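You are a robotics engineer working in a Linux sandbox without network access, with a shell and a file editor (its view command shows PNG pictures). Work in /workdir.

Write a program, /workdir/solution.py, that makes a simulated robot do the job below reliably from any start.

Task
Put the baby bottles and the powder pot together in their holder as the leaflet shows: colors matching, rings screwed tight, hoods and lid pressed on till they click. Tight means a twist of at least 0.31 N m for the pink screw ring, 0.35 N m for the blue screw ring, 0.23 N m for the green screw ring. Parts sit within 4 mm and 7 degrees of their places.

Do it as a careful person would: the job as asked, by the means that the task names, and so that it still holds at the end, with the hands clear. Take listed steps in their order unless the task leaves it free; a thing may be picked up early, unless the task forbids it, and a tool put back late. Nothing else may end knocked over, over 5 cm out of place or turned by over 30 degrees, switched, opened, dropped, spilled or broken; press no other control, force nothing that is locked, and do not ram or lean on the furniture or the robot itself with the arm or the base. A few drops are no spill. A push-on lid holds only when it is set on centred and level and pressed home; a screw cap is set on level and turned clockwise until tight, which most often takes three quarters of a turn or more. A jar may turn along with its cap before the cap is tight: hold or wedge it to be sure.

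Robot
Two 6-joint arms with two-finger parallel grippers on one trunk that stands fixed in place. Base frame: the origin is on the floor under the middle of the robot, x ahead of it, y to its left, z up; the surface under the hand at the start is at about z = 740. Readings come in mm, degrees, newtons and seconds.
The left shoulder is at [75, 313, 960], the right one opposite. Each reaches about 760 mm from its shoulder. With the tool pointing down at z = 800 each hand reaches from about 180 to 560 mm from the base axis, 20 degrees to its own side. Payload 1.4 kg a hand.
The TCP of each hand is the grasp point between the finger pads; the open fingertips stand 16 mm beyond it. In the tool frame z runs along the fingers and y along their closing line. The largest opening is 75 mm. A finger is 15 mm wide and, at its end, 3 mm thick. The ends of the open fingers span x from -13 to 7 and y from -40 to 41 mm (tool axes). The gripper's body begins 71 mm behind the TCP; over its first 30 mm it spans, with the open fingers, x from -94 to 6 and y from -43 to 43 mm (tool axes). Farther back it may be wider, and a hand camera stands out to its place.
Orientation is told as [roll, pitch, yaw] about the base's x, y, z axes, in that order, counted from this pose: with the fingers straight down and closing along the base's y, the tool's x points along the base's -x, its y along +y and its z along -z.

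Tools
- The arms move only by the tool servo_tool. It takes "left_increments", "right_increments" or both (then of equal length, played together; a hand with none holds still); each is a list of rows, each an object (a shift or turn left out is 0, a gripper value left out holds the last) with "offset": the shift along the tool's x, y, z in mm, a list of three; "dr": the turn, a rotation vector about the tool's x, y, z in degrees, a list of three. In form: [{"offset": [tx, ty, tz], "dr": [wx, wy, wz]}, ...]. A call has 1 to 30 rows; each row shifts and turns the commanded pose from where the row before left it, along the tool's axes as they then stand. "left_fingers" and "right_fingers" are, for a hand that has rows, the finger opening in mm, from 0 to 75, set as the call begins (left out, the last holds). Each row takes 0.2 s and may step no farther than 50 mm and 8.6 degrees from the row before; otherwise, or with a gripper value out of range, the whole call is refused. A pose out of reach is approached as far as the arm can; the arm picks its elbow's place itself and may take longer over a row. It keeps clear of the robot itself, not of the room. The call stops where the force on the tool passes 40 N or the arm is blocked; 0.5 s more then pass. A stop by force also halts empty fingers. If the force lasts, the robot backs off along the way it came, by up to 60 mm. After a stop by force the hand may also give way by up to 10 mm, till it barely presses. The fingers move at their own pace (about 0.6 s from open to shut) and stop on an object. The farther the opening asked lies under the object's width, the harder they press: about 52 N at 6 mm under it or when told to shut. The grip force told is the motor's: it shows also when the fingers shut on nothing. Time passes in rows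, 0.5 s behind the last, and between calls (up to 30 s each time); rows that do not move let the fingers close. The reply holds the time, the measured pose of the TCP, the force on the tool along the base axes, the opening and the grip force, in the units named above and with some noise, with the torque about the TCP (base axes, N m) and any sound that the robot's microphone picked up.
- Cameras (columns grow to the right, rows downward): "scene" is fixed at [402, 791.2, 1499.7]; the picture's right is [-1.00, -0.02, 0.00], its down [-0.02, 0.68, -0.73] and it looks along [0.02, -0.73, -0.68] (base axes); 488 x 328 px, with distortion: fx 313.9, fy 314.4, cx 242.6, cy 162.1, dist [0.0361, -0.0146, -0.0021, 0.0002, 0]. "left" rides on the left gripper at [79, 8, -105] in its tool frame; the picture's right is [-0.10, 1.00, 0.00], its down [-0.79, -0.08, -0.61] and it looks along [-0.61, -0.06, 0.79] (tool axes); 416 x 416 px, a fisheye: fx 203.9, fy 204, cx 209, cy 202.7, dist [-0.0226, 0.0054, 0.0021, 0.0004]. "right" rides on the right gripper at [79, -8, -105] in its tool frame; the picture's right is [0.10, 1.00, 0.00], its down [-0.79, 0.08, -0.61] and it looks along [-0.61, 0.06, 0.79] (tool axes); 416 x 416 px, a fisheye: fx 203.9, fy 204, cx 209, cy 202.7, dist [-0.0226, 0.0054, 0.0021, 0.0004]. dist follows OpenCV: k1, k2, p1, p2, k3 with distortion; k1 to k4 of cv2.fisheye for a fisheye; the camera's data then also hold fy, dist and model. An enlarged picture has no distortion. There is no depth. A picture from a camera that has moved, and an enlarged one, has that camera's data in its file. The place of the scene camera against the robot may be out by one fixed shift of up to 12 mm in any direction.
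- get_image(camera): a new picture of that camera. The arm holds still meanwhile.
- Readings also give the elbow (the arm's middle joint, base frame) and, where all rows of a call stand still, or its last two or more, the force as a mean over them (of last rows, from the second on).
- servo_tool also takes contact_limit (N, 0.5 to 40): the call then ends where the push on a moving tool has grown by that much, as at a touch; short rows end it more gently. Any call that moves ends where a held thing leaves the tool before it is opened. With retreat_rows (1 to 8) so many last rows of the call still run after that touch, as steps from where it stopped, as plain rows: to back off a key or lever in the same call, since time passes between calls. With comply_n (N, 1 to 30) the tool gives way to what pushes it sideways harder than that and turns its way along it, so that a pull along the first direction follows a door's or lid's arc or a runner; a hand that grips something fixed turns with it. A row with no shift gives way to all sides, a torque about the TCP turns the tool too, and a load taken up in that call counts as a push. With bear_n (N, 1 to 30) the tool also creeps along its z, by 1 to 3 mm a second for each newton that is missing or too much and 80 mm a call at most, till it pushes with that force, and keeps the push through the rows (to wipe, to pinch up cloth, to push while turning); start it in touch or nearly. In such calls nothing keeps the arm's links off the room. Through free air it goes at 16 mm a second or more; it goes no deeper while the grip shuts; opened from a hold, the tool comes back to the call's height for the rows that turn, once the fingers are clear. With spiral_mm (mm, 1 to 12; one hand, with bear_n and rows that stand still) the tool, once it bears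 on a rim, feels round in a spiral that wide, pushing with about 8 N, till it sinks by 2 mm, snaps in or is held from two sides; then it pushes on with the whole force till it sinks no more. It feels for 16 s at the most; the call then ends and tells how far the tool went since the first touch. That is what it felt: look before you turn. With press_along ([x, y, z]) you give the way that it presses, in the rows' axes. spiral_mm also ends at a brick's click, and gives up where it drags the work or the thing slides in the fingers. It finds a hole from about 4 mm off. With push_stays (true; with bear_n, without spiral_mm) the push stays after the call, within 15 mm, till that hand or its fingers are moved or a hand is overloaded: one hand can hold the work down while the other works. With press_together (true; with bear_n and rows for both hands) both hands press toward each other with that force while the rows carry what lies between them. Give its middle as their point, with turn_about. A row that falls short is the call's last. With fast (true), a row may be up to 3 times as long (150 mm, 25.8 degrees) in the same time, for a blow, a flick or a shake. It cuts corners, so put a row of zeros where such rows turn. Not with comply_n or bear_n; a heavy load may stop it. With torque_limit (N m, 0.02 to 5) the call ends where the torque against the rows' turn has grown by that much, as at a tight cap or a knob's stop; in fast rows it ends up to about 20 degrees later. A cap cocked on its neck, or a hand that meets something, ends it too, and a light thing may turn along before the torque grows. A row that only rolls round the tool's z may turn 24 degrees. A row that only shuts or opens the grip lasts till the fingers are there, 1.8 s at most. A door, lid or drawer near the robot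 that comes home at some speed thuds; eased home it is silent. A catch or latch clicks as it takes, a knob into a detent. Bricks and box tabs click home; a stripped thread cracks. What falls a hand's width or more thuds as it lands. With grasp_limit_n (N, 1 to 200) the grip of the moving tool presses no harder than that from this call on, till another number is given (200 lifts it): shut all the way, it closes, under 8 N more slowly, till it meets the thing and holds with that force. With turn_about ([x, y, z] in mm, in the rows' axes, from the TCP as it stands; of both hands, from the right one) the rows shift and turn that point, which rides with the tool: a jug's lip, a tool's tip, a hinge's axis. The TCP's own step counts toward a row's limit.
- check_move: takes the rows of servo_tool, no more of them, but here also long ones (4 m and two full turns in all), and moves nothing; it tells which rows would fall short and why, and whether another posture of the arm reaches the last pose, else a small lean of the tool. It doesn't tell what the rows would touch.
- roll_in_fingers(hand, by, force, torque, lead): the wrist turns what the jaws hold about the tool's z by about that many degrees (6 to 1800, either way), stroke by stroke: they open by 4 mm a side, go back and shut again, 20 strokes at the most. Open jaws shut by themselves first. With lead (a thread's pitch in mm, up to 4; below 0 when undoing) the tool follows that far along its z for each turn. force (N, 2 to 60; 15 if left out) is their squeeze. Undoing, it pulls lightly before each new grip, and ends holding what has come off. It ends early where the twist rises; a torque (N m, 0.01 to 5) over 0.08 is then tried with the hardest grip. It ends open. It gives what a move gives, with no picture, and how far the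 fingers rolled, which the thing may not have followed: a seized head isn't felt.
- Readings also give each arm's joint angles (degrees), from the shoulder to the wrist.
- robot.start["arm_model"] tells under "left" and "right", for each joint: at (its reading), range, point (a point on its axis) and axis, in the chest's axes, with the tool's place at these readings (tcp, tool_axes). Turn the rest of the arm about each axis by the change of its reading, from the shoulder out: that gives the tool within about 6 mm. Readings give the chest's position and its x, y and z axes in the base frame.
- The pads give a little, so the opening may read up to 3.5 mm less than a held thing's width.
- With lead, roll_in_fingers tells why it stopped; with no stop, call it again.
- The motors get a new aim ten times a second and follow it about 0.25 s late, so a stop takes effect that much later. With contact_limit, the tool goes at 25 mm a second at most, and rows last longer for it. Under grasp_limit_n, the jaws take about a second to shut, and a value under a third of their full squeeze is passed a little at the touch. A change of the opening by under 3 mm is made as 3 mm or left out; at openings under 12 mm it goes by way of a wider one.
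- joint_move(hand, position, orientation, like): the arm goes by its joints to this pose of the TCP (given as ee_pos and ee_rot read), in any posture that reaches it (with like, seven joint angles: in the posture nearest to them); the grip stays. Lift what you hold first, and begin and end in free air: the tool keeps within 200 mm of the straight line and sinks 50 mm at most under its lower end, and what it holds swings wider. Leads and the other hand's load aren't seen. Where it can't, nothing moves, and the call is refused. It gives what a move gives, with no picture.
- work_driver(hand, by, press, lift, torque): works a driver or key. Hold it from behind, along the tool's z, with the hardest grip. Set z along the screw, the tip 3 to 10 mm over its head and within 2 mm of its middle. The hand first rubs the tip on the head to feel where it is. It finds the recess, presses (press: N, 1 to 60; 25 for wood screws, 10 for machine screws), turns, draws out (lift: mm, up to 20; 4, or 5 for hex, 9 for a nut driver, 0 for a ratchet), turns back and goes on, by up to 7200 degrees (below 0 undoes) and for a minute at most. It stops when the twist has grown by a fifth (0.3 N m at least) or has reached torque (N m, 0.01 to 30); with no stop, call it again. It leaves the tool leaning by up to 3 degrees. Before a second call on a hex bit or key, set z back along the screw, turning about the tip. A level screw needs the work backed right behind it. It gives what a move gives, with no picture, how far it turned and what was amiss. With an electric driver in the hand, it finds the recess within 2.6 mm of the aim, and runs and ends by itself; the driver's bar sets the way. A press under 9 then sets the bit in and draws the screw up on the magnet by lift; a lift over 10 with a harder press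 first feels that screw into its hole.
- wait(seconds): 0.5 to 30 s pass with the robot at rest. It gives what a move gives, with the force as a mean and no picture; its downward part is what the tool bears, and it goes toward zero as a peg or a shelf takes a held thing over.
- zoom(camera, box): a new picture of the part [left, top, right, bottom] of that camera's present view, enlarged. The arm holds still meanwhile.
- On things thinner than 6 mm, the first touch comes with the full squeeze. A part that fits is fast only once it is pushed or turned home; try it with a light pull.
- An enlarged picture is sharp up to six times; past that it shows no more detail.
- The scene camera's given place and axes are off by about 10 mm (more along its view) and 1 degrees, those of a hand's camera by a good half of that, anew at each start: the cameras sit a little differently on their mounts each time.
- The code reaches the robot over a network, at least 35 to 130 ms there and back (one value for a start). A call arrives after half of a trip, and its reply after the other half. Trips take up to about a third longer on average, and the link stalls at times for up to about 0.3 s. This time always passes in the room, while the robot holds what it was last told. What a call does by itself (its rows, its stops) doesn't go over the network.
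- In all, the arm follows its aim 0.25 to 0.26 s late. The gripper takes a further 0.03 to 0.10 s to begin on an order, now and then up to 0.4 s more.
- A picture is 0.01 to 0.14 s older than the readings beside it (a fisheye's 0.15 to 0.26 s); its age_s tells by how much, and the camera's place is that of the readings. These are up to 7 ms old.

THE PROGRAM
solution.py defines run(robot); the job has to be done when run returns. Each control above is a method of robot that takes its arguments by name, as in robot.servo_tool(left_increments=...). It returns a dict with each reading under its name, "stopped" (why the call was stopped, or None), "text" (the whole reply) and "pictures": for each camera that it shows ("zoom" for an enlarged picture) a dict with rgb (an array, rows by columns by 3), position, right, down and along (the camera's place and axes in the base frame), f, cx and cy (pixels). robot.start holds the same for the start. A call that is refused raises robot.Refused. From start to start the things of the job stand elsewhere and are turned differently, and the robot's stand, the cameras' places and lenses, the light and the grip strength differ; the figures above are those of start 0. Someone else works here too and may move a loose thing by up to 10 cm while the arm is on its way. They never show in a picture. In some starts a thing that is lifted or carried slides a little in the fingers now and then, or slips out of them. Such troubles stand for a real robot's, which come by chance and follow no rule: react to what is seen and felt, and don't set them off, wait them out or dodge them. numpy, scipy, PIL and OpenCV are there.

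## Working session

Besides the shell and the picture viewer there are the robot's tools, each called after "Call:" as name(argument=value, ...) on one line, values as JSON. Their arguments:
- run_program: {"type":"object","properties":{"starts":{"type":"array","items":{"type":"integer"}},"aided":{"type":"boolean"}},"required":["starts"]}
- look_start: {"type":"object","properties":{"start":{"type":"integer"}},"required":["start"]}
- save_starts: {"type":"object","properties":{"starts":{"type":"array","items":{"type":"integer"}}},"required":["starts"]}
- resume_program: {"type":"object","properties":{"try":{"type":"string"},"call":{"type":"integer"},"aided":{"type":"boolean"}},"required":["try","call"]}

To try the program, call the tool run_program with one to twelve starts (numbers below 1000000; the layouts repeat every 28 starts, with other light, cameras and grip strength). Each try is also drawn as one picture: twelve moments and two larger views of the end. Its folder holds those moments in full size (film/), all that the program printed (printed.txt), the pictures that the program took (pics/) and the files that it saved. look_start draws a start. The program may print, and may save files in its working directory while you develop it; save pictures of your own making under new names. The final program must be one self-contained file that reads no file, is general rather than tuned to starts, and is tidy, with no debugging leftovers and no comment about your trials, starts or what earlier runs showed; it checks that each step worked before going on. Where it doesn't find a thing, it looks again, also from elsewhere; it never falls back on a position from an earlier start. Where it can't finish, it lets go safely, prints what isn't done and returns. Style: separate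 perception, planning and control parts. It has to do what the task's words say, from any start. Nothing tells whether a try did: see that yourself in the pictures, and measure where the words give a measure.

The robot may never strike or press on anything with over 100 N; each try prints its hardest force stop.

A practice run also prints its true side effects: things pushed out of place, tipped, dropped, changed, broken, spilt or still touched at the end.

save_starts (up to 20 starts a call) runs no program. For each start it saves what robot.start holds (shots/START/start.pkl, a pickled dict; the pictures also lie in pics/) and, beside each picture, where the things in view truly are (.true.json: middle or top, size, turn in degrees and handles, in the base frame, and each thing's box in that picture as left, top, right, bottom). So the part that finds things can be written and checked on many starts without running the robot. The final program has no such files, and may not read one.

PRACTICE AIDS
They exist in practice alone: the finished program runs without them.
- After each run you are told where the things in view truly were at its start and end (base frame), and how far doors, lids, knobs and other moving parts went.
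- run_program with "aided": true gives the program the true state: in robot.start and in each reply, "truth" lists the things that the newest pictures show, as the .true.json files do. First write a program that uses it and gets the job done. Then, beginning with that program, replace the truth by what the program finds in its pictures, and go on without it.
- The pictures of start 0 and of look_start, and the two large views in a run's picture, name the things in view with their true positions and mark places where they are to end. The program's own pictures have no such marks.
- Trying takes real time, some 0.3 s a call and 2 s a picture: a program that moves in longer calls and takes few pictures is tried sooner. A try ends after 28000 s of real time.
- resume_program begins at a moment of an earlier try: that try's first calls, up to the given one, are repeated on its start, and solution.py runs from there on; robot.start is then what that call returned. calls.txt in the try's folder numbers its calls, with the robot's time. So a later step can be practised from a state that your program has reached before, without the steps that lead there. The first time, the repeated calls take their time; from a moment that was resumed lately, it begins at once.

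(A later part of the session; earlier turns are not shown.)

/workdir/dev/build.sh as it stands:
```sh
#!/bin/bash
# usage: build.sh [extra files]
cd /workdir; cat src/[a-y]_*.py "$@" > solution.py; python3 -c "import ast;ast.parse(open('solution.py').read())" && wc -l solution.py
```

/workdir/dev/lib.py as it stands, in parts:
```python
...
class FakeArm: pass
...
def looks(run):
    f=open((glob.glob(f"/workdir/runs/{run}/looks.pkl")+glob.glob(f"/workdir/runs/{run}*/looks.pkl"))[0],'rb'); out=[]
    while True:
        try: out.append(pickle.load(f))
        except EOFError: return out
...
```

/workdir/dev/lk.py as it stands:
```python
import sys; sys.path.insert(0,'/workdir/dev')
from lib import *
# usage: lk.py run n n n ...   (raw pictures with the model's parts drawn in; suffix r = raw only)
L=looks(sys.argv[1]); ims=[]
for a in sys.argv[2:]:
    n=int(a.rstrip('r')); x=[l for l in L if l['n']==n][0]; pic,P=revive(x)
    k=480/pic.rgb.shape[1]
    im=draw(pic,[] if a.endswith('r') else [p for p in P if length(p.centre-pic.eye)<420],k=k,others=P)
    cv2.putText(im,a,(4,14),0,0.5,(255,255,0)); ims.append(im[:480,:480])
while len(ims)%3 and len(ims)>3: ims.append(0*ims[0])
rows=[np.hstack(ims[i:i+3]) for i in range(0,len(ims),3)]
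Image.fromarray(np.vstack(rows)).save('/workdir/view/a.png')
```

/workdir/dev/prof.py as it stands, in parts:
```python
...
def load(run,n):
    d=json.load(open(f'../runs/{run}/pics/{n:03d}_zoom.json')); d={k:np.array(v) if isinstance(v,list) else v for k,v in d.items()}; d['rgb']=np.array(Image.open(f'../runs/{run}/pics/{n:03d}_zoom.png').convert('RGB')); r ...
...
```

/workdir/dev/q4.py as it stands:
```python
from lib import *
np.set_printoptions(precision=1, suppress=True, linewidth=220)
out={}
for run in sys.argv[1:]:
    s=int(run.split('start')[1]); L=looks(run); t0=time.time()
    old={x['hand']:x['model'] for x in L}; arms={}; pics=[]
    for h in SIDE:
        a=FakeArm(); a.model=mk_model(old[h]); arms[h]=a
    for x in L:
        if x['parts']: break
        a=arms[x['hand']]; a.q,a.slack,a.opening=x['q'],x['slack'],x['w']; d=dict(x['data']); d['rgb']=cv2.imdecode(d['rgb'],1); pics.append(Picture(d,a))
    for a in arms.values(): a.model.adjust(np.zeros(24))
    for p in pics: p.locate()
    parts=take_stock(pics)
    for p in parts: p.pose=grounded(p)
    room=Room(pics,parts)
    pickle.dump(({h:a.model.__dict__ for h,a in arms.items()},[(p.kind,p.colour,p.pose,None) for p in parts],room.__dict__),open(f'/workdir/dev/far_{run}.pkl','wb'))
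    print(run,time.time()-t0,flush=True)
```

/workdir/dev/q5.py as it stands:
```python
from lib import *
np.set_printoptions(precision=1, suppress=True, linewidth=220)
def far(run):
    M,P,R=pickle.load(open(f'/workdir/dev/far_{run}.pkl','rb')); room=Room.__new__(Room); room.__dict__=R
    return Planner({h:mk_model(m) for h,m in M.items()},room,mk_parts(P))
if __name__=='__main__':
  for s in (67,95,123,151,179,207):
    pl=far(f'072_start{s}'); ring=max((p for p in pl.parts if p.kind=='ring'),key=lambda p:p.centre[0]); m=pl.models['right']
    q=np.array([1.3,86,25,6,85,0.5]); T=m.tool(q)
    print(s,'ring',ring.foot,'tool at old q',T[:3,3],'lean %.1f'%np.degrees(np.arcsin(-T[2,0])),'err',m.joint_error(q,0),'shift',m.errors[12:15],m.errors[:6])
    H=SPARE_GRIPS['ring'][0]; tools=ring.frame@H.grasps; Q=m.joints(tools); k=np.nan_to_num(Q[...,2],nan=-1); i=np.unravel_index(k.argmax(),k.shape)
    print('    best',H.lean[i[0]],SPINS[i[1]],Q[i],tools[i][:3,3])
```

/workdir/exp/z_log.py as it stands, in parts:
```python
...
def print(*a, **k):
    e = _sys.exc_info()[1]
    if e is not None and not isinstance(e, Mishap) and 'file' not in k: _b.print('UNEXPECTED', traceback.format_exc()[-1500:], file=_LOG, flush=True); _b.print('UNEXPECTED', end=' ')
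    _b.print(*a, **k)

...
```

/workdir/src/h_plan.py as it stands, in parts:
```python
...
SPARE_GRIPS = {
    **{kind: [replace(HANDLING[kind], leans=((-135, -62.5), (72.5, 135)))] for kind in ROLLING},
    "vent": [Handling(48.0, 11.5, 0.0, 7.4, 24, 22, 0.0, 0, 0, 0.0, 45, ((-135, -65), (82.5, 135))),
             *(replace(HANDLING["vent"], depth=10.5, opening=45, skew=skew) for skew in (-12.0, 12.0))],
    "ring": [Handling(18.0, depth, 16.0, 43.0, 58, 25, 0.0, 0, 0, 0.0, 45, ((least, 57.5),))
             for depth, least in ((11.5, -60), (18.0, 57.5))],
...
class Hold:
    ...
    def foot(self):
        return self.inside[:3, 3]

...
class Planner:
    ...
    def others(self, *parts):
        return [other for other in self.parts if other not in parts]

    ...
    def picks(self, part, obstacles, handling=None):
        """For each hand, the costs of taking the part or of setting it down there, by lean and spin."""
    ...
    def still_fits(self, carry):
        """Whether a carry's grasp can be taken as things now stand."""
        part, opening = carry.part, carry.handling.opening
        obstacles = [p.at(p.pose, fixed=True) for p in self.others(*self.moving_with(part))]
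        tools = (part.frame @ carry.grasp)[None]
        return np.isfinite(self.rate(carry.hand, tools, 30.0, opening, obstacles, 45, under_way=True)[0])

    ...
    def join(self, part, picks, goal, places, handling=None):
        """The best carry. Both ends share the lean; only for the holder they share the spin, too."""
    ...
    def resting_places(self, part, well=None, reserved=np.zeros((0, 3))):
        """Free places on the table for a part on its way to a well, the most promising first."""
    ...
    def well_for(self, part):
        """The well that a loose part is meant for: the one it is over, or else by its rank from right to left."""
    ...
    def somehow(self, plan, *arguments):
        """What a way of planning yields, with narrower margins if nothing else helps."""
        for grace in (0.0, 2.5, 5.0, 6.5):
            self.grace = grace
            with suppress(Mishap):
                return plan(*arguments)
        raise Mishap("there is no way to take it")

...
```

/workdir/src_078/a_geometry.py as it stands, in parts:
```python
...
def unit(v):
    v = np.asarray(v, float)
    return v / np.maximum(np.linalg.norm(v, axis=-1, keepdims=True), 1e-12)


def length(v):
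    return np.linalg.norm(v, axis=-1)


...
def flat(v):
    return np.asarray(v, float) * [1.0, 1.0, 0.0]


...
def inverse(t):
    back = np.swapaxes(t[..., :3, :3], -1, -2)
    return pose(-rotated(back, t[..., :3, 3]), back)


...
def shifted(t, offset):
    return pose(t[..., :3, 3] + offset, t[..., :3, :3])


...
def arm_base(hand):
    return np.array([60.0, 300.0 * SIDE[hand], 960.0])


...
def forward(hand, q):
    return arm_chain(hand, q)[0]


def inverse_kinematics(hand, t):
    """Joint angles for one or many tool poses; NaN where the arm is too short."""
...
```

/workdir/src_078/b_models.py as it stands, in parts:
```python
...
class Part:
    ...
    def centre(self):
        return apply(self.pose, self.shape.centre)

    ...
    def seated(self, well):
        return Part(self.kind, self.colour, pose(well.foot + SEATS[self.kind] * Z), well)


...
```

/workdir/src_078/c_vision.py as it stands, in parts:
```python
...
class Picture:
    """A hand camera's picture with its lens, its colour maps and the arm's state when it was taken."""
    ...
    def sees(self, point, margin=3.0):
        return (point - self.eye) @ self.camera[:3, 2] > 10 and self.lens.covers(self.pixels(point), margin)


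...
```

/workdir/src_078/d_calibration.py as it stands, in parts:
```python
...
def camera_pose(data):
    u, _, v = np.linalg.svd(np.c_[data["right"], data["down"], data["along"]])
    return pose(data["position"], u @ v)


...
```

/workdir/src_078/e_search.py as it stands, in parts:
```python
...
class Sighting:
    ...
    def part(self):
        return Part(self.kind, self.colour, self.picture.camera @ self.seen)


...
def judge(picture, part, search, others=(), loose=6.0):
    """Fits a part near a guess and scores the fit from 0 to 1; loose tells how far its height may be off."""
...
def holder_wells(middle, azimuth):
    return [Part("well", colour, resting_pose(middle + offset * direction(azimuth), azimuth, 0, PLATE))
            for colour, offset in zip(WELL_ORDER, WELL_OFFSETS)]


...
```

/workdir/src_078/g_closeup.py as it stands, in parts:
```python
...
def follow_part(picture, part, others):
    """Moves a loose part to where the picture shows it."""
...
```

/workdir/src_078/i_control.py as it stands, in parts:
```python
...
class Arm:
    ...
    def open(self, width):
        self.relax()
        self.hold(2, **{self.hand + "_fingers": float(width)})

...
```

Call:
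run_program(starts=[319,123,151,235,320,124,152])

```text
start 319: the program ran to its end; ended at 116 s after 61 calls; force stops 0; side effects: none; picture: runs/080_start319/film.png
truly, at the start (base frame, mm): bottle holder middle [566.0, 30.0, 757.0], turned -91.0 degrees; pink baby bottle middle [720.0, 413.0, 796.0], turned 9.0 degrees; vent tube middle [671.0, -362.0, 752.0], turned -117.0 degrees; rubber teat middle [424.0, -233.0, 758.0], turned -31.0 degrees; blue baby bottle middle [441.0, 161.0, 796.0], turned -152.0 degrees; vent tube middle [411.0, -403.0, 752.0], turned 109.0 degrees; rubber teat middle [414.0, -171.0, 758.0], turned 66.0 degrees; green baby bottle middle [672.0, 246.0, 796.0], turned 60.0 degrees; vent tube middle [471.0, -59.0, 752.0], turned 17.0 degrees; rubber teat middle [494.0, -405.0, 758.0], turned 123.0 degrees; milk powder pot middle [731.0, 114.0, 770.0], turned -175.0 degrees; pink screw ring middle [391.0, 64.0, 751.0], turned 150.0 degrees; pink bottle hood middle [443.0, 386.0, 762.0], turned 2.0 degrees; blue screw ring middle [781.0, -265.0, 751.0], turned 176.0 degrees; blue bottle hood middle [542.0, 300.0, 762.0], turned -42.0 degrees; green screw ring middle [517.0, -206.0, 751.0], turned 48.0 degrees
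truly, at the end (base frame, mm): bottle holder middle [566.0, 30.0, 757.0], turned -91.0 degrees; pink baby bottle middle [720.0, 413.0, 796.0], turned 9.0 degrees; vent tube middle [671.0, -362.0, 752.0], turned -117.0 degrees; rubber teat middle [424.0, -233.0, 758.0], turned -31.0 degrees; blue baby bottle middle [441.0, 161.0, 796.0], turned -152.0 degrees; vent tube middle [411.0, -403.0, 752.0], turned 109.0 degrees; rubber teat middle [414.0, -171.0, 758.0], turned 66.0 degrees; green baby bottle middle [672.0, 246.0, 796.0], turned 60.0 degrees; vent tube middle [471.0, -59.0, 752.0], turned 17.0 degrees; rubber teat middle [494.0, -405.0, 758.0], turned 123.0 degrees; milk powder pot middle [731.0, 114.0, 770.0], turned -175.0 degrees; pink screw ring middle [391.0, 64.0, 751.0], turned 150.0 degrees; pink bottle hood middle [443.0, 386.0, 762.0], turned 2.0 degrees; blue screw ring middle [802.0, -261.0, 751.0], turned -170.0 degrees; blue bottle hood middle [542.0, 300.0, 762.0], turned -42.0 degrees; green screw ring middle [517.0, -206.0, 751.0], turned 48.0 degrees
blue ring the fingers did not get hold of it
blue ring there is no way to take it
blue ring there is no way to take it
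blue ring there is no way to take it
blue ring there is no way to take it

start 123: the program ran to its end; ended at 186 s after 92 calls; force stops 0; side effects: none; picture: runs/080_start123/film.png
truly, at the start (base frame, mm): bottle holder middle [566.0, 30.0, 757.0], turned -91.0 degrees; pink baby bottle middle [720.0, 413.0, 796.0], turned 9.0 degrees; vent tube middle [671.0, -362.0, 752.0], turned -117.0 degrees; rubber teat middle [424.0, -233.0, 758.0], turned -31.0 degrees; blue baby bottle middle [441.0, 161.0, 796.0], turned -152.0 degrees; vent tube middle [411.0, -403.0, 752.0], turned 109.0 degrees; rubber teat middle [414.0, -171.0, 758.0], turned 66.0 degrees; green baby bottle middle [672.0, 246.0, 796.0], turned 60.0 degrees; vent tube middle [471.0, -59.0, 752.0], turned 17.0 degrees; rubber teat middle [494.0, -405.0, 758.0], turned 123.0 degrees; milk powder pot middle [731.0, 114.0, 770.0], turned -175.0 degrees; pink screw ring middle [391.0, 64.0, 751.0], turned 150.0 degrees; pink bottle hood middle [443.0, 386.0, 762.0], turned 2.0 degrees; blue screw ring middle [781.0, -265.0, 751.0], turned 176.0 degrees; blue bottle hood middle [542.0, 300.0, 762.0], turned -42.0 degrees; green screw ring middle [517.0, -206.0, 751.0], turned 48.0 degrees
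truly, at the end (base frame, mm): bottle holder middle [566.0, 30.0, 757.0], turned -91.0 degrees; pink baby bottle middle [720.0, 413.0, 796.0], turned 9.0 degrees; vent tube middle [671.0, -362.0, 752.0], turned -117.0 degrees; rubber teat middle [424.0, -233.0, 758.0], turned -31.0 degrees; blue baby bottle middle [441.0, 161.0, 796.0], turned -152.0 degrees; vent tube middle [411.0, -403.0, 752.0], turned 109.0 degrees; rubber teat middle [414.0, -171.0, 758.0], turned 66.0 degrees; green baby bottle middle [672.0, 246.0, 796.0], turned 60.0 degrees; vent tube middle [471.0, -59.0, 752.0], turned 17.0 degrees; rubber teat middle [494.0, -405.0, 758.0], turned 123.0 degrees; milk powder pot middle [731.0, 114.0, 770.0], turned -175.0 degrees; pink screw ring middle [391.0, 64.0, 751.0], turned 150.0 degrees; pink bottle hood middle [443.0, 386.0, 762.0], turned 2.0 degrees; blue screw ring middle [798.0, -263.0, 751.0], turned 161.0 degrees; blue bottle hood middle [542.0, 300.0, 762.0], turned -42.0 degrees; green screw ring middle [517.0, -206.0, 751.0], turned 48.0 degrees
blue ring the fingers did not get hold of it
blue ring the hand does not get to it
blue ring the hand does not get to it
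blue ring the hand does not get to it
blue ring moved

start 151: the program ran to its end; ended at 113 s after 62 calls; force stops 0; side effects: none; picture: runs/080_start151/film.png
truly, at the start (base frame, mm): bottle holder middle [566.0, 30.0, 757.0], turned -91.0 degrees; pink baby bottle middle [720.0, 413.0, 796.0], turned 9.0 degrees; vent tube middle [671.0, -362.0, 752.0], turned -117.0 degrees; rubber teat middle [424.0, -233.0, 758.0], turned -31.0 degrees; blue baby bottle middle [441.0, 161.0, 796.0], turned -152.0 degrees; vent tube middle [411.0, -403.0, 752.0], turned 109.0 degrees; rubber teat middle [414.0, -171.0, 758.0], turned 66.0 degrees; green baby bottle middle [672.0, 246.0, 796.0], turned 60.0 degrees; vent tube middle [471.0, -59.0, 752.0], turned 17.0 degrees; rubber teat middle [494.0, -405.0, 758.0], turned 123.0 degrees; milk powder pot middle [731.0, 114.0, 770.0], turned -175.0 degrees; pink screw ring middle [391.0, 64.0, 751.0], turned 150.0 degrees; pink bottle hood middle [443.0, 386.0, 762.0], turned 2.0 degrees; blue screw ring middle [781.0, -265.0, 751.0], turned 176.0 degrees; blue bottle hood middle [542.0, 300.0, 762.0], turned -42.0 degrees; green screw ring middle [517.0, -206.0, 751.0], turned 48.0 degrees
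truly, at the end (base frame, mm): bottle holder middle [566.0, 30.0, 757.0], turned -91.0 degrees; pink baby bottle middle [720.0, 413.0, 796.0], turned 9.0 degrees; vent tube middle [671.0, -362.0, 752.0], turned -117.0 degrees; rubber teat middle [424.0, -233.0, 758.0], turned -31.0 degrees; blue baby bottle middle [441.0, 161.0, 796.0], turned -152.0 degrees; rubber teat middle [414.0, -171.0, 758.0], turned 66.0 degrees; green baby bottle middle [672.0, 246.0, 796.0], turned 60.0 degrees; vent tube middle [471.0, -59.0, 752.0], turned 17.0 degrees; milk powder pot middle [731.0, 114.0, 770.0], turned -175.0 degrees; pink screw ring middle [391.0, 64.0, 751.0], turned 150.0 degrees; pink bottle hood middle [443.0, 386.0, 762.0], turned 2.0 degrees; blue screw ring middle [805.0, -262.0, 751.0], turned 162.0 degrees; blue bottle hood middle [542.0, 300.0, 762.0], turned -42.0 degrees; green screw ring middle [517.0, -206.0, 751.0], turned 48.0 degrees; green bottle hood middle [396.0, -46.0, 762.0], turned -98.0 degrees; pot lid middle [602.0, 401.0, 746.0], turned 54.0 degrees
blue ring the fingers did not get hold of it
blue ring there is no way to take it
blue ring there is no way to take it
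blue ring there is no way to take it
blue ring there is no way to take it

start 235: the program ran to its end; ended at 233 s after 109 calls; force stops 0; side effects: none; picture: runs/080_start235/film.png
truly, at the start (base frame, mm): bottle holder middle [566.0, 30.0, 757.0], turned -91.0 degrees; pink baby bottle middle [720.0, 413.0, 796.0], turned 9.0 degrees; vent tube middle [671.0, -362.0, 752.0], turned -117.0 degrees; rubber teat middle [424.0, -233.0, 758.0], turned -31.0 degrees; blue baby bottle middle [441.0, 161.0, 796.0], turned -152.0 degrees; vent tube middle [411.0, -403.0, 752.0], turned 109.0 degrees; rubber teat middle [414.0, -171.0, 758.0], turned 66.0 degrees; green baby bottle middle [672.0, 246.0, 796.0], turned 60.0 degrees; vent tube middle [471.0, -59.0, 752.0], turned 17.0 degrees; rubber teat middle [494.0, -405.0, 758.0], turned 123.0 degrees; milk powder pot middle [731.0, 114.0, 770.0], turned -175.0 degrees; pink screw ring middle [391.0, 64.0, 751.0], turned 150.0 degrees; pink bottle hood middle [443.0, 386.0, 762.0], turned 2.0 degrees; blue screw ring middle [781.0, -265.0, 751.0], turned 176.0 degrees; blue bottle hood middle [542.0, 300.0, 762.0], turned -42.0 degrees; green screw ring middle [517.0, -206.0, 751.0], turned 48.0 degrees
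truly, at the end (base frame, mm): bottle holder middle [566.0, 30.0, 757.0], turned -91.0 degrees; pink baby bottle middle [720.0, 413.0, 796.0], turned 9.0 degrees; vent tube middle [671.0, -362.0, 752.0], turned -117.0 degrees; rubber teat middle [424.0, -233.0, 758.0], turned -31.0 degrees; blue baby bottle middle [441.0, 161.0, 796.0], turned -152.0 degrees; vent tube middle [411.0, -403.0, 752.0], turned 109.0 degrees; rubber teat middle [414.0, -171.0, 758.0], turned 66.0 degrees; green baby bottle middle [672.0, 246.0, 796.0], turned 60.0 degrees; vent tube middle [471.0, -59.0, 752.0], turned 17.0 degrees; rubber teat middle [494.0, -405.0, 758.0], turned 123.0 degrees; milk powder pot middle [731.0, 114.0, 770.0], turned -175.0 degrees; pink screw ring middle [391.0, 64.0, 751.0], turned 150.0 degrees; pink bottle hood middle [443.0, 386.0, 762.0], turned 2.0 degrees; blue screw ring middle [799.0, -261.0, 751.0], turned -159.0 degrees; blue bottle hood middle [542.0, 300.0, 762.0], turned -42.0 degrees; green screw ring middle [517.0, -206.0, 751.0], turned 48.0 degrees
blue ring the fingers did not get hold of it
blue ring the hand does not get to it
blue ring the hand does not get to it
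blue ring the hand does not get to it
blue ring the hand does not get to it
blue ring the hand does not get to it

start 320: the program ran to its end; ended at 158 s after 79 calls; force stops 0; side effects: none; picture: runs/080_start320/film.png
truly, at the start (base frame, mm): bottle holder middle [564.0, -160.0, 757.0], turned 84.0 degrees; pink baby bottle middle [563.0, 102.0, 796.0], turned -119.0 degrees; vent tube middle [405.0, -366.0, 752.0], turned 27.0 degrees; rubber teat middle [501.0, -434.0, 758.0], turned 115.0 degrees; blue baby bottle middle [429.0, -9.0, 796.0], turned 0.0 degrees; vent tube middle [630.0, -460.0, 756.0], turned 51.0 degrees; rubber teat middle [320.0, -540.0, 758.0], turned 15.0 degrees; green baby bottle middle [604.0, 280.0, 796.0], turned -110.0 degrees; vent tube middle [678.0, -389.0, 752.0], turned -157.0 degrees; rubber teat middle [463.0, -184.0, 758.0], turned 177.0 degrees; milk powder pot middle [472.0, 100.0, 770.0], turned -48.0 degrees; pink screw ring middle [306.0, -340.0, 751.0], turned -44.0 degrees; pink bottle hood middle [427.0, 215.0, 762.0], turned 136.0 degrees; blue screw ring middle [399.0, -110.0, 751.0], turned -48.0 degrees; blue bottle hood middle [356.0, 71.0, 762.0], turned -30.0 degrees; green screw ring middle [399.0, -489.0, 751.0], turned 124.0 degrees
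truly, at the end (base frame, mm): bottle holder middle [564.0, -160.0, 757.0], turned 84.0 degrees; pink baby bottle middle [563.0, 102.0, 796.0], turned -119.0 degrees; vent tube middle [405.0, -366.0, 752.0], turned 27.0 degrees; rubber teat middle [501.0, -434.0, 758.0], turned 115.0 degrees; blue baby bottle middle [429.0, -9.0, 796.0], turned 0.0 degrees; vent tube middle [446.0, -281.0, 752.0], turned -174.0 degrees; rubber teat middle [320.0, -540.0, 758.0], turned 15.0 degrees; green baby bottle middle [604.0, 280.0, 796.0], turned -110.0 degrees; vent tube middle [353.0, -161.0, 752.0], turned 40.0 degrees; rubber teat middle [463.0, -184.0, 758.0], turned 177.0 degrees; milk powder pot middle [472.0, 100.0, 770.0], turned -48.0 degrees; pink screw ring middle [306.0, -340.0, 751.0], turned -44.0 degrees; pink bottle hood middle [427.0, 215.0, 762.0], turned 136.0 degrees; blue screw ring middle [399.0, -110.0, 751.0], turned -48.0 degrees; blue bottle hood middle [356.0, 71.0, 762.0], turned -30.0 degrees; green screw ring middle [399.0, -489.0, 751.0], turned 124.0 degrees
teal vent moved
teal vent moved

start 124: the program ran to its end; ended at 160 s after 82 calls; force stops 0; side effects: none; picture: runs/080_start124/film.png
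truly, at the start (base frame, mm): bottle holder middle [564.0, -160.0, 757.0], turned 84.0 degrees; pink baby bottle middle [563.0, 102.0, 796.0], turned -119.0 degrees; vent tube middle [405.0, -366.0, 752.0], turned 27.0 degrees; rubber teat middle [501.0, -434.0, 758.0], turned 115.0 degrees; blue baby bottle middle [429.0, -9.0, 796.0], turned 0.0 degrees; vent tube middle [630.0, -460.0, 756.0], turned 51.0 degrees; rubber teat middle [320.0, -540.0, 758.0], turned 15.0 degrees; green baby bottle middle [604.0, 280.0, 796.0], turned -110.0 degrees; vent tube middle [678.0, -389.0, 752.0], turned -157.0 degrees; rubber teat middle [463.0, -184.0, 758.0], turned 177.0 degrees; milk powder pot middle [472.0, 100.0, 770.0], turned -48.0 degrees; pink screw ring middle [306.0, -340.0, 751.0], turned -44.0 degrees; pink bottle hood middle [427.0, 215.0, 762.0], turned 136.0 degrees; blue screw ring middle [399.0, -110.0, 751.0], turned -48.0 degrees; blue bottle hood middle [356.0, 71.0, 762.0], turned -30.0 degrees; green screw ring middle [399.0, -489.0, 751.0], turned 124.0 degrees
truly, at the end (base frame, mm): bottle holder middle [564.0, -160.0, 757.0], turned 84.0 degrees; pink baby bottle middle [563.0, 102.0, 796.0], turned -119.0 degrees; vent tube middle [405.0, -366.0, 752.0], turned 27.0 degrees; rubber teat middle [501.0, -434.0, 758.0], turned 115.0 degrees; blue baby bottle middle [429.0, -9.0, 796.0], turned 0.0 degrees; vent tube middle [447.0, -274.0, 752.0], turned -172.0 degrees; rubber teat middle [320.0, -540.0, 758.0], turned 15.0 degrees; green baby bottle middle [604.0, 280.0, 796.0], turned -110.0 degrees; vent tube middle [351.0, -157.0, 752.0], turned 75.0 degrees; rubber teat middle [463.0, -184.0, 758.0], turned 177.0 degrees; milk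 powder pot middle [472.0, 100.0, 770.0], turned -48.0 degrees; pink screw ring middle [306.0, -340.0, 751.0], turned -44.0 degrees; pink bottle hood middle [427.0, 215.0, 762.0], turned 136.0 degrees; blue screw ring middle [399.0, -110.0, 751.0], turned -48.0 degrees; blue bottle hood middle [356.0, 71.0, 762.0], turned -30.0 degrees; green screw ring middle [399.0, -489.0, 751.0], turned 124.0 degrees
teal vent moved
teal vent moved

start 152: the program ran to its end; ended at 165 s after 82 calls; force stops 0; side effects: none; picture: runs/080_start152/film.png
truly, at the start (base frame, mm): bottle holder middle [564.0, -160.0, 757.0], turned 84.0 degrees; pink baby bottle middle [563.0, 102.0, 796.0], turned -119.0 degrees; vent tube middle [405.0, -366.0, 752.0], turned 27.0 degrees; rubber teat middle [501.0, -434.0, 758.0], turned 115.0 degrees; blue baby bottle middle [429.0, -9.0, 796.0], turned 0.0 degrees; vent tube middle [630.0, -460.0, 756.0], turned 51.0 degrees; rubber teat middle [320.0, -540.0, 758.0], turned 15.0 degrees; green baby bottle middle [604.0, 280.0, 796.0], turned -110.0 degrees; vent tube middle [678.0, -389.0, 752.0], turned -157.0 degrees; rubber teat middle [463.0, -184.0, 758.0], turned 177.0 degrees; milk powder pot middle [472.0, 100.0, 770.0], turned -48.0 degrees; pink screw ring middle [306.0, -340.0, 751.0], turned -44.0 degrees; pink bottle hood middle [427.0, 215.0, 762.0], turned 136.0 degrees; blue screw ring middle [399.0, -110.0, 751.0], turned -48.0 degrees; blue bottle hood middle [356.0, 71.0, 762.0], turned -30.0 degrees; green screw ring middle [399.0, -489.0, 751.0], turned 124.0 degrees
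truly, at the end (base frame, mm): bottle holder middle [564.0, -160.0, 757.0], turned 84.0 degrees; pink baby bottle middle [563.0, 102.0, 796.0], turned -119.0 degrees; vent tube middle [405.0, -366.0, 752.0], turned 27.0 degrees; rubber teat middle [501.0, -434.0, 758.0], turned 115.0 degrees; blue baby bottle middle [429.0, -9.0, 796.0], turned 0.0 degrees; vent tube middle [331.0, -441.0, 752.0], turned -12.0 degrees; rubber teat middle [320.0, -540.0, 758.0], turned 15.0 degrees; green baby bottle middle [604.0, 280.0, 796.0], turned -110.0 degrees; vent tube middle [350.0, -159.0, 752.0], turned 48.0 degrees; rubber teat middle [463.0, -184.0, 758.0], turned 177.0 degrees; milk powder pot middle [472.0, 100.0, 770.0], turned -48.0 degrees; pink screw ring middle [306.0, -340.0, 751.0], turned -44.0 degrees; pink bottle hood middle [427.0, 215.0, 762.0], turned 136.0 degrees; blue screw ring middle [399.0, -110.0, 751.0], turned -48.0 degrees; blue bottle hood middle [356.0, 71.0, 762.0], turned -30.0 degrees; green screw ring middle [399.0, -489.0, 751.0], turned 124.0 degrees
teal vent moved
teal vent moved
```

```bash
cd /workdir; cp src_078/h_plan.py src/h_plan.py; dev/build.sh; cmp solution.py bak/solution_078.py; grep -h "FAR\|take R" runs/080_start{319,123,151,235}/log.txt | cut -c1-260; grep -h "FAR\|take R" runs/080_start{320,124,152}/log.txt | cut -c1-260; P=$(grep -h FAR runs/080_start319/log.txt | grep -o "pic[0-9]*" | sed 's/pic//; s/$/r/' | tr '\n' ' '); cd dev; python3 lk.py 080_start319 $P
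```

```text
2907 solution.py
  45.8 #39  take R Carry(right blue ring@[ 782.7 -263.   755. ]/0 SPARE lean 58 -> rest [456.  94. 755.] lean 58 cost 9.6)
  88.7 #48    FAR open pic24 Sight 0.78 blue ring@[ 781.9 -268.9  761.9]/0 foot in tool [18.6 -0.2 30. ] corner height 17.4 radial -6.7 w 58.1 q [ 1.6 80.2 37.4  1.6 84.9  0.7] F [-2.3, 0.2, 0.8]
  93.4 #50    FAR shut pic25 Sight 0.86 blue ring@[ 803.3 -265.1  762.3]/0 foot in tool [10.4  0.9 46.9] corner height 19.2 radial -25.6 w 0.0 q [ 1.7 80.7 36.5  1.4 85.4  0.7] F [-2.6, -1.0, 0.5]
  98.4 #53  take R Carry(right blue ring@[ 782.7 -263.   755. ]/0 SPARE lean 58 -> rest [456.  94. 755.] lean 58 cost 11.1)
  43.0 #39  take R Carry(right blue ring@[ 783.7 -263.1  755. ]/0 SPARE lean 58 -> rest [456.  94. 755.] lean 58 cost 9.9)
  90.9 #51    FAR open pic24 Sight 0.80 blue ring@[ 782.9 -268.1  765.3]/0 foot in tool [15.3  0.8 29.9] corner height 14.7 radial -8.3 w 58.1 q [ 1.4 80.5 36.6  2.8 84.9  0.8] F [0.6, -0.2, -0.8]
  95.7 #53    FAR shut pic25 Sight 0.87 blue ring@[ 800.6 -266.9  765.2]/0 foot in tool [ 9.9 -0.9 47.1] corner height 19.4 radial -25.7 w 0.0 q [ 1.3 80.1 36.4  3.3 84.8  0.9] F [-0.9, 0.5, 0.3]
 100.4 #56  take R Carry(right blue ring@[ 783.7 -263.1  755. ]/0 SPARE lean 58 -> rest [456.  94. 755.] lean 58 cost 11.4)
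 127.2 #67  take R Carry(right blue ring@[ 783.7 -263.1  755. ]/0 SPARE lean 58 -> rest [456.  94. 755.] lean 58 cost 12.9)
 153.2 #78  take R Carry(right blue ring@[ 783.7 -263.1  755. ]/0 SPARE lean 58 -> rest [456.  94. 755.] lean 58 cost 14.4)
 179.3 #89  take R Carry(right blue ring@[ 783.7 -263.1  755. ]/0 SPARE lean 58 -> rest [456.  94. 755.] lean 58 cost 15.9)
  42.9 #39  take R Carry(right blue ring@[ 782.9 -262.   755. ]/0 SPARE lean 58 -> rest [456.  94. 755.] lean 58 cost 10.2)
  86.2 #49    FAR open pic24 Sight 0.80 blue ring@[ 784.4 -266.5  763.4]/0 foot in tool [21.3 -1.  31. ] corner height 20.2 radial -6.3 w 57.4 q [ 1.5 80.4 36.8  1.5 85.1  0.6] F [-1.7, -1.1, 0.3]
  90.6 #51    FAR shut pic25 Sight 0.87 blue ring@[ 808.4 -263.4  763.7]/0 foot in tool [ 8.7 -1.9 51.4] corner height 20.1 radial -30.3 w 0.0 q [ 1.5 80.4 36.8  1.5 85.1  0.4] F [0.2, 0.2, -0.4]
  95.3 #54  take R Carry(right blue ring@[ 782.9 -262.   755. ]/0 SPARE lean 58 -> rest [456.  94. 755.] lean 58 cost 11.7)
  45.2 #39  take R Carry(right blue ring@[ 782.5 -261.7  755. ]/0 SPARE lean 58 -> rest [456.  94. 755.] lean 58 cost 9.6)
  87.9 #48    FAR open pic24 Sight 0.83 blue ring@[ 781.1 -266.7  760.4]/0 foot in tool [18.4  0.8 31.3] corner height 17.9 radial -7.9 w 58.1 q [ 1.5 78.3 41.7 -1.  85.2  0.9] F [-2.1, -0.2, 1.2]
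  92.5 #50    FAR shut pic25 Sight 0.90 blue ring@[ 798.9 -262.7  760.3]/0 foot in tool [ 7.   0.9 46. ] corner height 16.2 radial -26.4 w 0.0 q [ 1.5 78.5 41.7 -1.  85.   1.3] F [-1.0, 1.3, 1.1]
  97.4 #53  take R Carry(right blue ring@[ 782.5 -261.7  755. ]/0 SPARE lean 58 -> rest [456.  94. 755.] lean 58 cost 11.1)
 125.1 #64  take R Carry(right blue ring@[ 782.5 -261.7  755. ]/0 SPARE lean 58 -> rest [456.  94. 755.] lean 58 cost 12.6)
 152.2 #75  take R Carry(right blue ring@[ 782.5 -261.7  755. ]/0 SPARE lean 58 -> rest [456.  94. 755.] lean 58 cost 14.1)
 178.4 #86  take R Carry(right blue ring@[ 782.5 -261.7  755. ]/0 SPARE lean 58 -> rest [456.  94. 755.] lean 58 cost 15.6)
 203.7 #97  take R Carry(right blue ring@[ 782.5 -261.7  755. ]/0 SPARE lean 58 -> rest [456.  94. 755.] lean 58 cost 17.1)
  45.2 #39  take R Carry(right teal vent@[ 665.  -349.   758.3]/79 lean -3 -> rest [ 371. -191.  757.] lean -6 cost 5.8)
  90.5 #50    FAR {'position': array([ 650.5, -415.8,  875.9]), 'right': array {'position': array([ 651.6, -415.7,  873.6]), 'right': array skew 0.0 width 33.5 w 32.9 20.3 q [   0.5   73.8   40.1   50.6   92.6 -103.3] F [-5.1, 0.0, -0.7]
 107.8 #59  take R Carry(right teal vent@[ 655.9 -477.6  757.1]/80 lean 35 -> rest [ 438. -237.  757.] lean 34 cost 5.8)
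 142.0 #70    FAR {'position': array([ 541.5, -409.5,  820.9]), 'right': array {'position': array([ 543.3, -410. ,  828.2]), 'right': array skew 0.0 width 33.5 w 32.9 21.0 q [-17.1  79.2  25.9  45.8  90.3  21.7] F [-1.7, 0.4, 0.1]
  44.7 #39  take R Carry(right teal vent@[ 667.  -353.1  758.5]/79 lean -5 -> rest [ 371. -191.  757.] lean -8 cost 5.7)
  92.4 #52    FAR {'position': array([ 651.4, -406.9,  879.5]), 'right': array {'position': array([ 651.1, -407. ,  886.7]), 'right': array skew 0.0 width 33.5 w 32.7 18.6 q [   1.7   73.4   39.6   50.8   95.9 -102.1] F [-0.5, -1.0, 0.0]
 110.0 #61  take R Carry(right teal vent@[ 657.2 -482.2  758.6]/79 lean 36 -> rest [ 438. -237.  757.] lean 34 cost 5.8)
 143.1 #72    FAR {'position': array([ 541. , -406.3,  825.5]), 'right': array {'position': array([ 542. , -406.6,  823.5]), 'right': array skew 0.0 width 33.5 w 32.9 20.3 q [-16.9  82.4  20.5  49.5  90.7  21.8] F [1.1, -0.8, 2.2]
  42.4 #39  take R Carry(right teal vent@[ 666.5 -350.6  758.8]/79 lean -5 -> rest [ 371. -191.  757.] lean -8 cost 5.7)
  86.8 #50    FAR {'position': array([ 650.4, -408.7,  880.1]), 'right': array {'position': array([ 650.8, -408.7,  878. ]), 'right': array skew 0.0 width 33.5 w 33.0 20.4 q [   1.6   74.1   40.1   50.3   96.1 -102.5] F [-1.6, -0.3, 0.7]
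 103.3 #59  take R Carry(right teal vent@[ 656.8 -479.2  758.8]/79 lean 36 -> rest [ 328. -477.  757.] lean 34 cost 5.6)
 123.5 #63  take R Carry(right teal vent@[ 664.7 -469.2  757. ]/90 lean 37 -> rest [ 328. -477.  757.] lean 47 cost 6.3)
 153.0 #74    FAR {'position': array([ 545.4, -400.4,  804.1]), 'right': array {'position': array([ 544.3, -400.3,  808.6]), 'right': array skew 0.0 width 33.5 w 33.0 20.3 q [-15.7  73.   42.   33.8  96.8  23.8] F [1.6, -0.6, -1.4]
```

View /workdir/view/a.png

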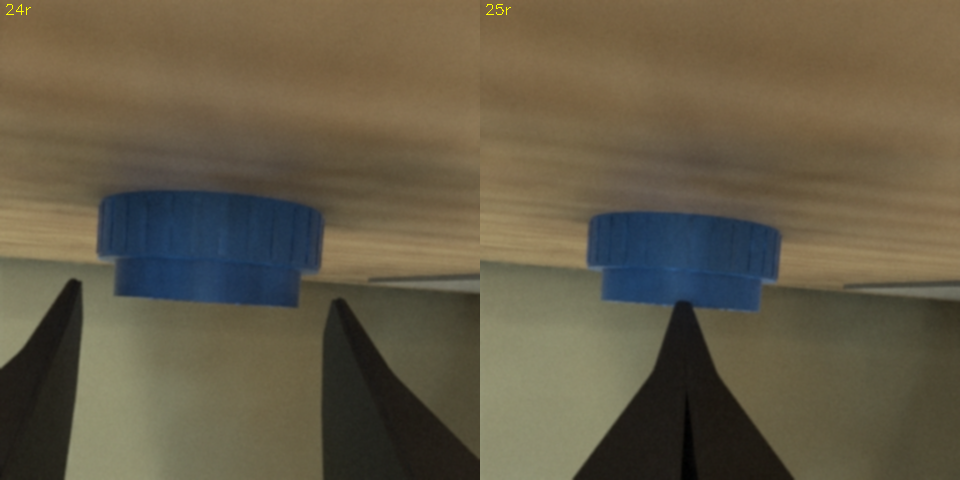

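```bash
cd /workdir/dev; export OMP_NUM_THREADS=1; python3 q4.py 080_start319 & python3 q4.py 080_start235; wait; cat > r2.py <<'EOF'
from q5 import *
for run in ['080_start319','080_start235']+[f'072_start{s}' for s in (67,95,123,151,179,207)]:
    pl=far(run); ring=max((p for p in pl.parts if p.kind=='ring'),key=lambda p:p.centre[0]); out=[]
    u=unit(flat(ring.foot-arm_base('right'))); p0=ring.pose
    for d in (-2,0,2,4,7,10):
        ring.pose=shifted(p0,d*u); t=time.time()
        try: c=pl.somehow(pl.next_carry,ring,0); out.append('%+d: g%.1f l%.0f fits %d %.0fs'%(d,pl.grace,c.lean,pl.still_fits(c),time.time()-t))
        except Mishap as m: out.append('%+d: none %.0fs'%(d,time.time()-t))
    print(run,p0[:3,3],' | '.join(out),flush=True)
EOF
python3 r2.py
```

```text
080_start319 51.98778676986694
080_start235 53.65240502357483
080_start319 [ 782.7 -263.   740. ] -2: g5.0 l58 fits 1 14s | +0: g5.0 l55 fits 1 14s | +2: g6.5 l58 fits 1 17s | +4: none 3s | +7: none 3s | +10: none 3s
080_start235 [ 782.5 -261.7  740. ] -2: g2.5 l58 fits 1 8s | +0: g5.0 l55 fits 1 14s | +2: g5.0 l55 fits 1 13s | +4: g6.5 l58 fits 1 17s | +7: none 3s | +10: none 4s
072_start67 [ 783.3 -262.2  740. ] -2: g5.0 l58 fits 1 13s | +0: g5.0 l55 fits 1 13s | +2: g6.5 l58 fits 1 16s | +4: none 3s | +7: none 3s | +10: none 3s
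072_start95 [ 782.8 -263.5  740. ] -2: g2.5 l58 fits 1 8s | +0: g5.0 l55 fits 1 13s | +2: g5.0 l55 fits 1 14s | +4: none 3s | +7: none 4s | +10: none 3s
072_start123 [ 782.6 -262.   740. ] -2: g5.0 l58 fits 1 14s | +0: g5.0 l55 fits 1 14s | +2: g6.5 l58 fits 1 17s | +4: none 4s | +7: none 4s | +10: none 4s
072_start151 [ 782.9 -261.7  740. ] -2: g5.0 l58 fits 1 14s | +0: g5.0 l55 fits 1 14s | +2: g6.5 l58 fits 1 17s | +4: none 3s | +7: none 3s | +10: none 3s
072_start179 [ 781.5 -262.5  740. ] -2: g2.5 l58 fits 1 8s | +0: g5.0 l58 fits 1 14s | +2: g5.0 l55 fits 1 14s | +4: g6.5 l58 fits 1 17s | +7: none 4s | +10: none 4s
072_start207 [ 783.6 -263.3  740. ] -2: g5.0 l58 fits 1 14s | +0: g5.0 l55 fits 1 14s | +2: g6.5 l58 fits 1 18s | +4: none 4s | +7: none 4s | +10: none 4s
```

```bash
cd /workdir/dev; export OMP_NUM_THREADS=1; cat > r3.py <<'EOF'
from q5 import *
pl=far('080_start319'); ring=max((p for p in pl.parts if p.kind=='ring'),key=lambda p:p.centre[0])
for w,s in zip(pl.wells,holder_wells(np.array([402.,-44,0]),-91)): w.pose=s.pose
pl.site=pl.wells
for kind in ('pot','bottle','vent','teat','ring'):
    for p in [p for p in pl.parts if p.kind==kind and p is not ring]:
        w=pl.well_for(p); p.pose,p.well=p.seated(w).pose,w
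u=unit(flat(ring.foot-arm_base('right'))); p0=ring.pose
for d in (-2,0,2,4,7,10):
    ring.pose=shifted(p0,d*u); t=time.time()
    try: c=pl.somehow(pl.next_carry,ring,0); print('%+d: g%.1f l%.0f fits %d %.0fs'%(d,pl.grace,c.lean,pl.still_fits(c),time.time()-t),c.goal.foot)
    except Mishap as m: print('%+d: none %.0fs'%(d,time.time()-t))
ring.pose=p0; pl.grace=6.5; H=SPARE_GRIPS['ring'][0]
print([(i,w[0].foot[:2].round().tolist()) for i,w in enumerate(itertools.islice(pl.resting_places(ring,pl.well_for(ring)),80)) if np.isfinite(pl.picks(w[0],pl.others(ring),H)['right'][-1].min())])
EOF
python3 r3.py; cd ..; python3 - <<'EOF'
import glob,json,numpy as np
R=np.array([781,-265,751])
for f in sorted(glob.glob('runs/079_start319/pics/*.json')):
    d=json.load(open(f)); p=np.array(d['position']); a=np.array(d['along']); v=R-p; n=np.linalg.norm(v)
    if 'zoom' not in f and n<430: print(f.split('/')[-1],p.round(),round(n),round(np.degrees(np.arccos(v@a/n))))
EOF
```

```text
-2: g5.0 l58 fits 1 16s [ 456. -346.  740.]
+0: g5.0 l55 fits 1 16s [ 456. -346.  740.]
+2: g6.5 l58 fits 1 20s [ 456. -346.  740.]
+4: none 7s
+7: none 7s
+10: none 7s
[(0, [500.0, -280.0]), (1, [500.0, -324.0]), (2, [456.0, -302.0]), (3, [456.0, -346.0]), (4, [500.0, -236.0]), (5, [522.0, -368.0]), (6, [412.0, -302.0]), (7, [412.0, -346.0]), (8, [522.0, -126.0]), (9, [522.0, -192.0]), (10, [456.0, -258.0]), (11, [522.0, -82.0]), (12, [544.0, -324.0]), (13, [544.0, -280.0]), (14, [478.0, -390.0]), (15, [522.0, -38.0]), (16, [412.0, -258.0]), (17, [544.0, -236.0]), (18, [566.0, -82.0]), (19, [566.0, -390.0]), (20, [412.0, 204.0]), (21, [522.0, 28.0]), (22, [456.0, 204.0]), (23, [500.0, 160.0]), (24, [522.0, 116.0]), (25, [522.0, 72.0]), (26, [566.0, -126.0]), (27, [566.0, -38.0]), (28, [434.0, 248.0]),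 (29, [500.0, 204.0]), (30, [456.0, 160.0]), (31, [544.0, 160.0]), (32, [566.0, 72.0]), (33, [390.0, 248.0]), (34, [566.0, 28.0]), (35, [566.0, 116.0]), (36, [610.0, -82.0]), (37, [412.0, 292.0]), (38, [544.0, 204.0]), (39, [478.0, 248.0]), (40, [610.0, -38.0]), (41, [588.0, 160.0]), (42, [456.0, 292.0]), (43, [610.0, 72.0]), (44, [610.0, 116.0]), (45, [610.0, 28.0]), (46, [588.0, 204.0]), (47, [390.0, 336.0])]
124_right.json [ 475. -155.  937.] 375 74
178_left.json [474.  25. 819.] 427 26
191_right.json [ 535. -177.  948.] 327 75
373_right.json [ 446. -302.  895.] 367 84
382_right.json [ 430. -391.  939.] 418 65
405_right.json [ 626. -498.  900.] 316 9
419_right.json [ 627. -287.  878.] 201 63
423_right.json [ 673. -437.  919.] 264 8
432_right.json [ 420. -301.  911.] 396 32
535_right.json [ 409. -387.  912.] 424 37
681_right.json [ 434. -226.  915.] 386 28
```

```bash
cd /workdir/dev; export OMP_NUM_THREADS=1; cat ../runs/079_start319/pics/405_right.json | head -c 600; echo; cat > r4.py <<'EOF'
from q5 import *
pl=far('080_start319'); ring=max((p for p in pl.parts if p.kind=='ring'),key=lambda p:p.centre[0])
L=looks('080_start319'); x=[l for l in L if l['hand']=='right'][0]
nominal=inverse(forward('right',x['q']))@camera_pose(x['data'])
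for f in sorted(glob.glob('/workdir/runs/079_start319/pics/*_right.json')):
    d=json.load(open(f)); p=np.array(d['position']); n=int(f.split('/')[-1][:3])
    if n<40 or length(p-ring.centre)>440: continue
    d['rgb']=cv2.imread(f[:-4]+'png')[...,::-1].copy()
    a=FakeArm(); a.model=pl.models['right']; a.q=inverse_kinematics('right',camera_pose(d)@inverse(nominal)); a.slack=np.zeros(6); a.opening=48
    pic=Picture(d,a); s=judge(pic,ring,8.0,[],2.0) if pic.sees(ring.centre,15) else None; follow_part(pic,ring,[])
    print(n,'q3 %.0f dist %.0f'%(a.q[2],length(pic.eye-ring.centre)),s and (round(s.score,2),s.part.foot),'->',ring.foot)
EOF
python3 r4.py
```

```text
{"position": [626.3, -497.7, 899.5], "right": [-0.8995, 0.133, -0.4161], "down": [-0.2303, 0.665, 0.7104], "along": [0.3712, 0.7348, -0.5676], "f": 203.9, "cx": 209.0, "cy": 202.7, "fy": 204.0, "dist": [-0.0226, 0.0054, 0.0021, 0.0004], "model": "fisheye", "age_s": 0.185}
124 q3 85 dist 356 None -> [ 782.7 -263.   740. ]
135 q3 77 dist 429 (0.0, array([ 782.7, -263. ,  740. ])) -> [ 782.7 -263.   740. ]
191 q3 43 dist 312 None -> [ 782.7 -263.   740. ]
223 q3 108 dist 421 None -> [ 782.7 -263.   740. ]
373 q3 103 dist 375 None -> [ 782.7 -263.   740. ]
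382 q3 88 dist 425 None -> [ 782.7 -263.   740. ]
405 q3 27 dist 320 (0.26, array([ 791.2, -262.8,  741.5])) -> [ 782.7 -263.   740. ]
419 q3 35 dist 216 (0.93, array([ 785., -267.,  745.])) -> [ 782.7 -263.   740. ]
423 q3 33 dist 264 (0.46, array([ 785.7, -261.5,  740.2])) -> [ 782.7 -263.   740. ]
432 q3 64 dist 394 (0.0, array([ 782.7, -263. ,  740. ])) -> [ 782.7 -263.   740. ]
535 q3 65 dist 430 (0.0, array([ 782.7, -263. ,  740. ])) -> [ 782.7 -263.   740. ]
681 q3 57 dist 381 (0.0, array([ 782.7, -263. ,  740. ])) -> [ 782.7 -263.   740. ]
```

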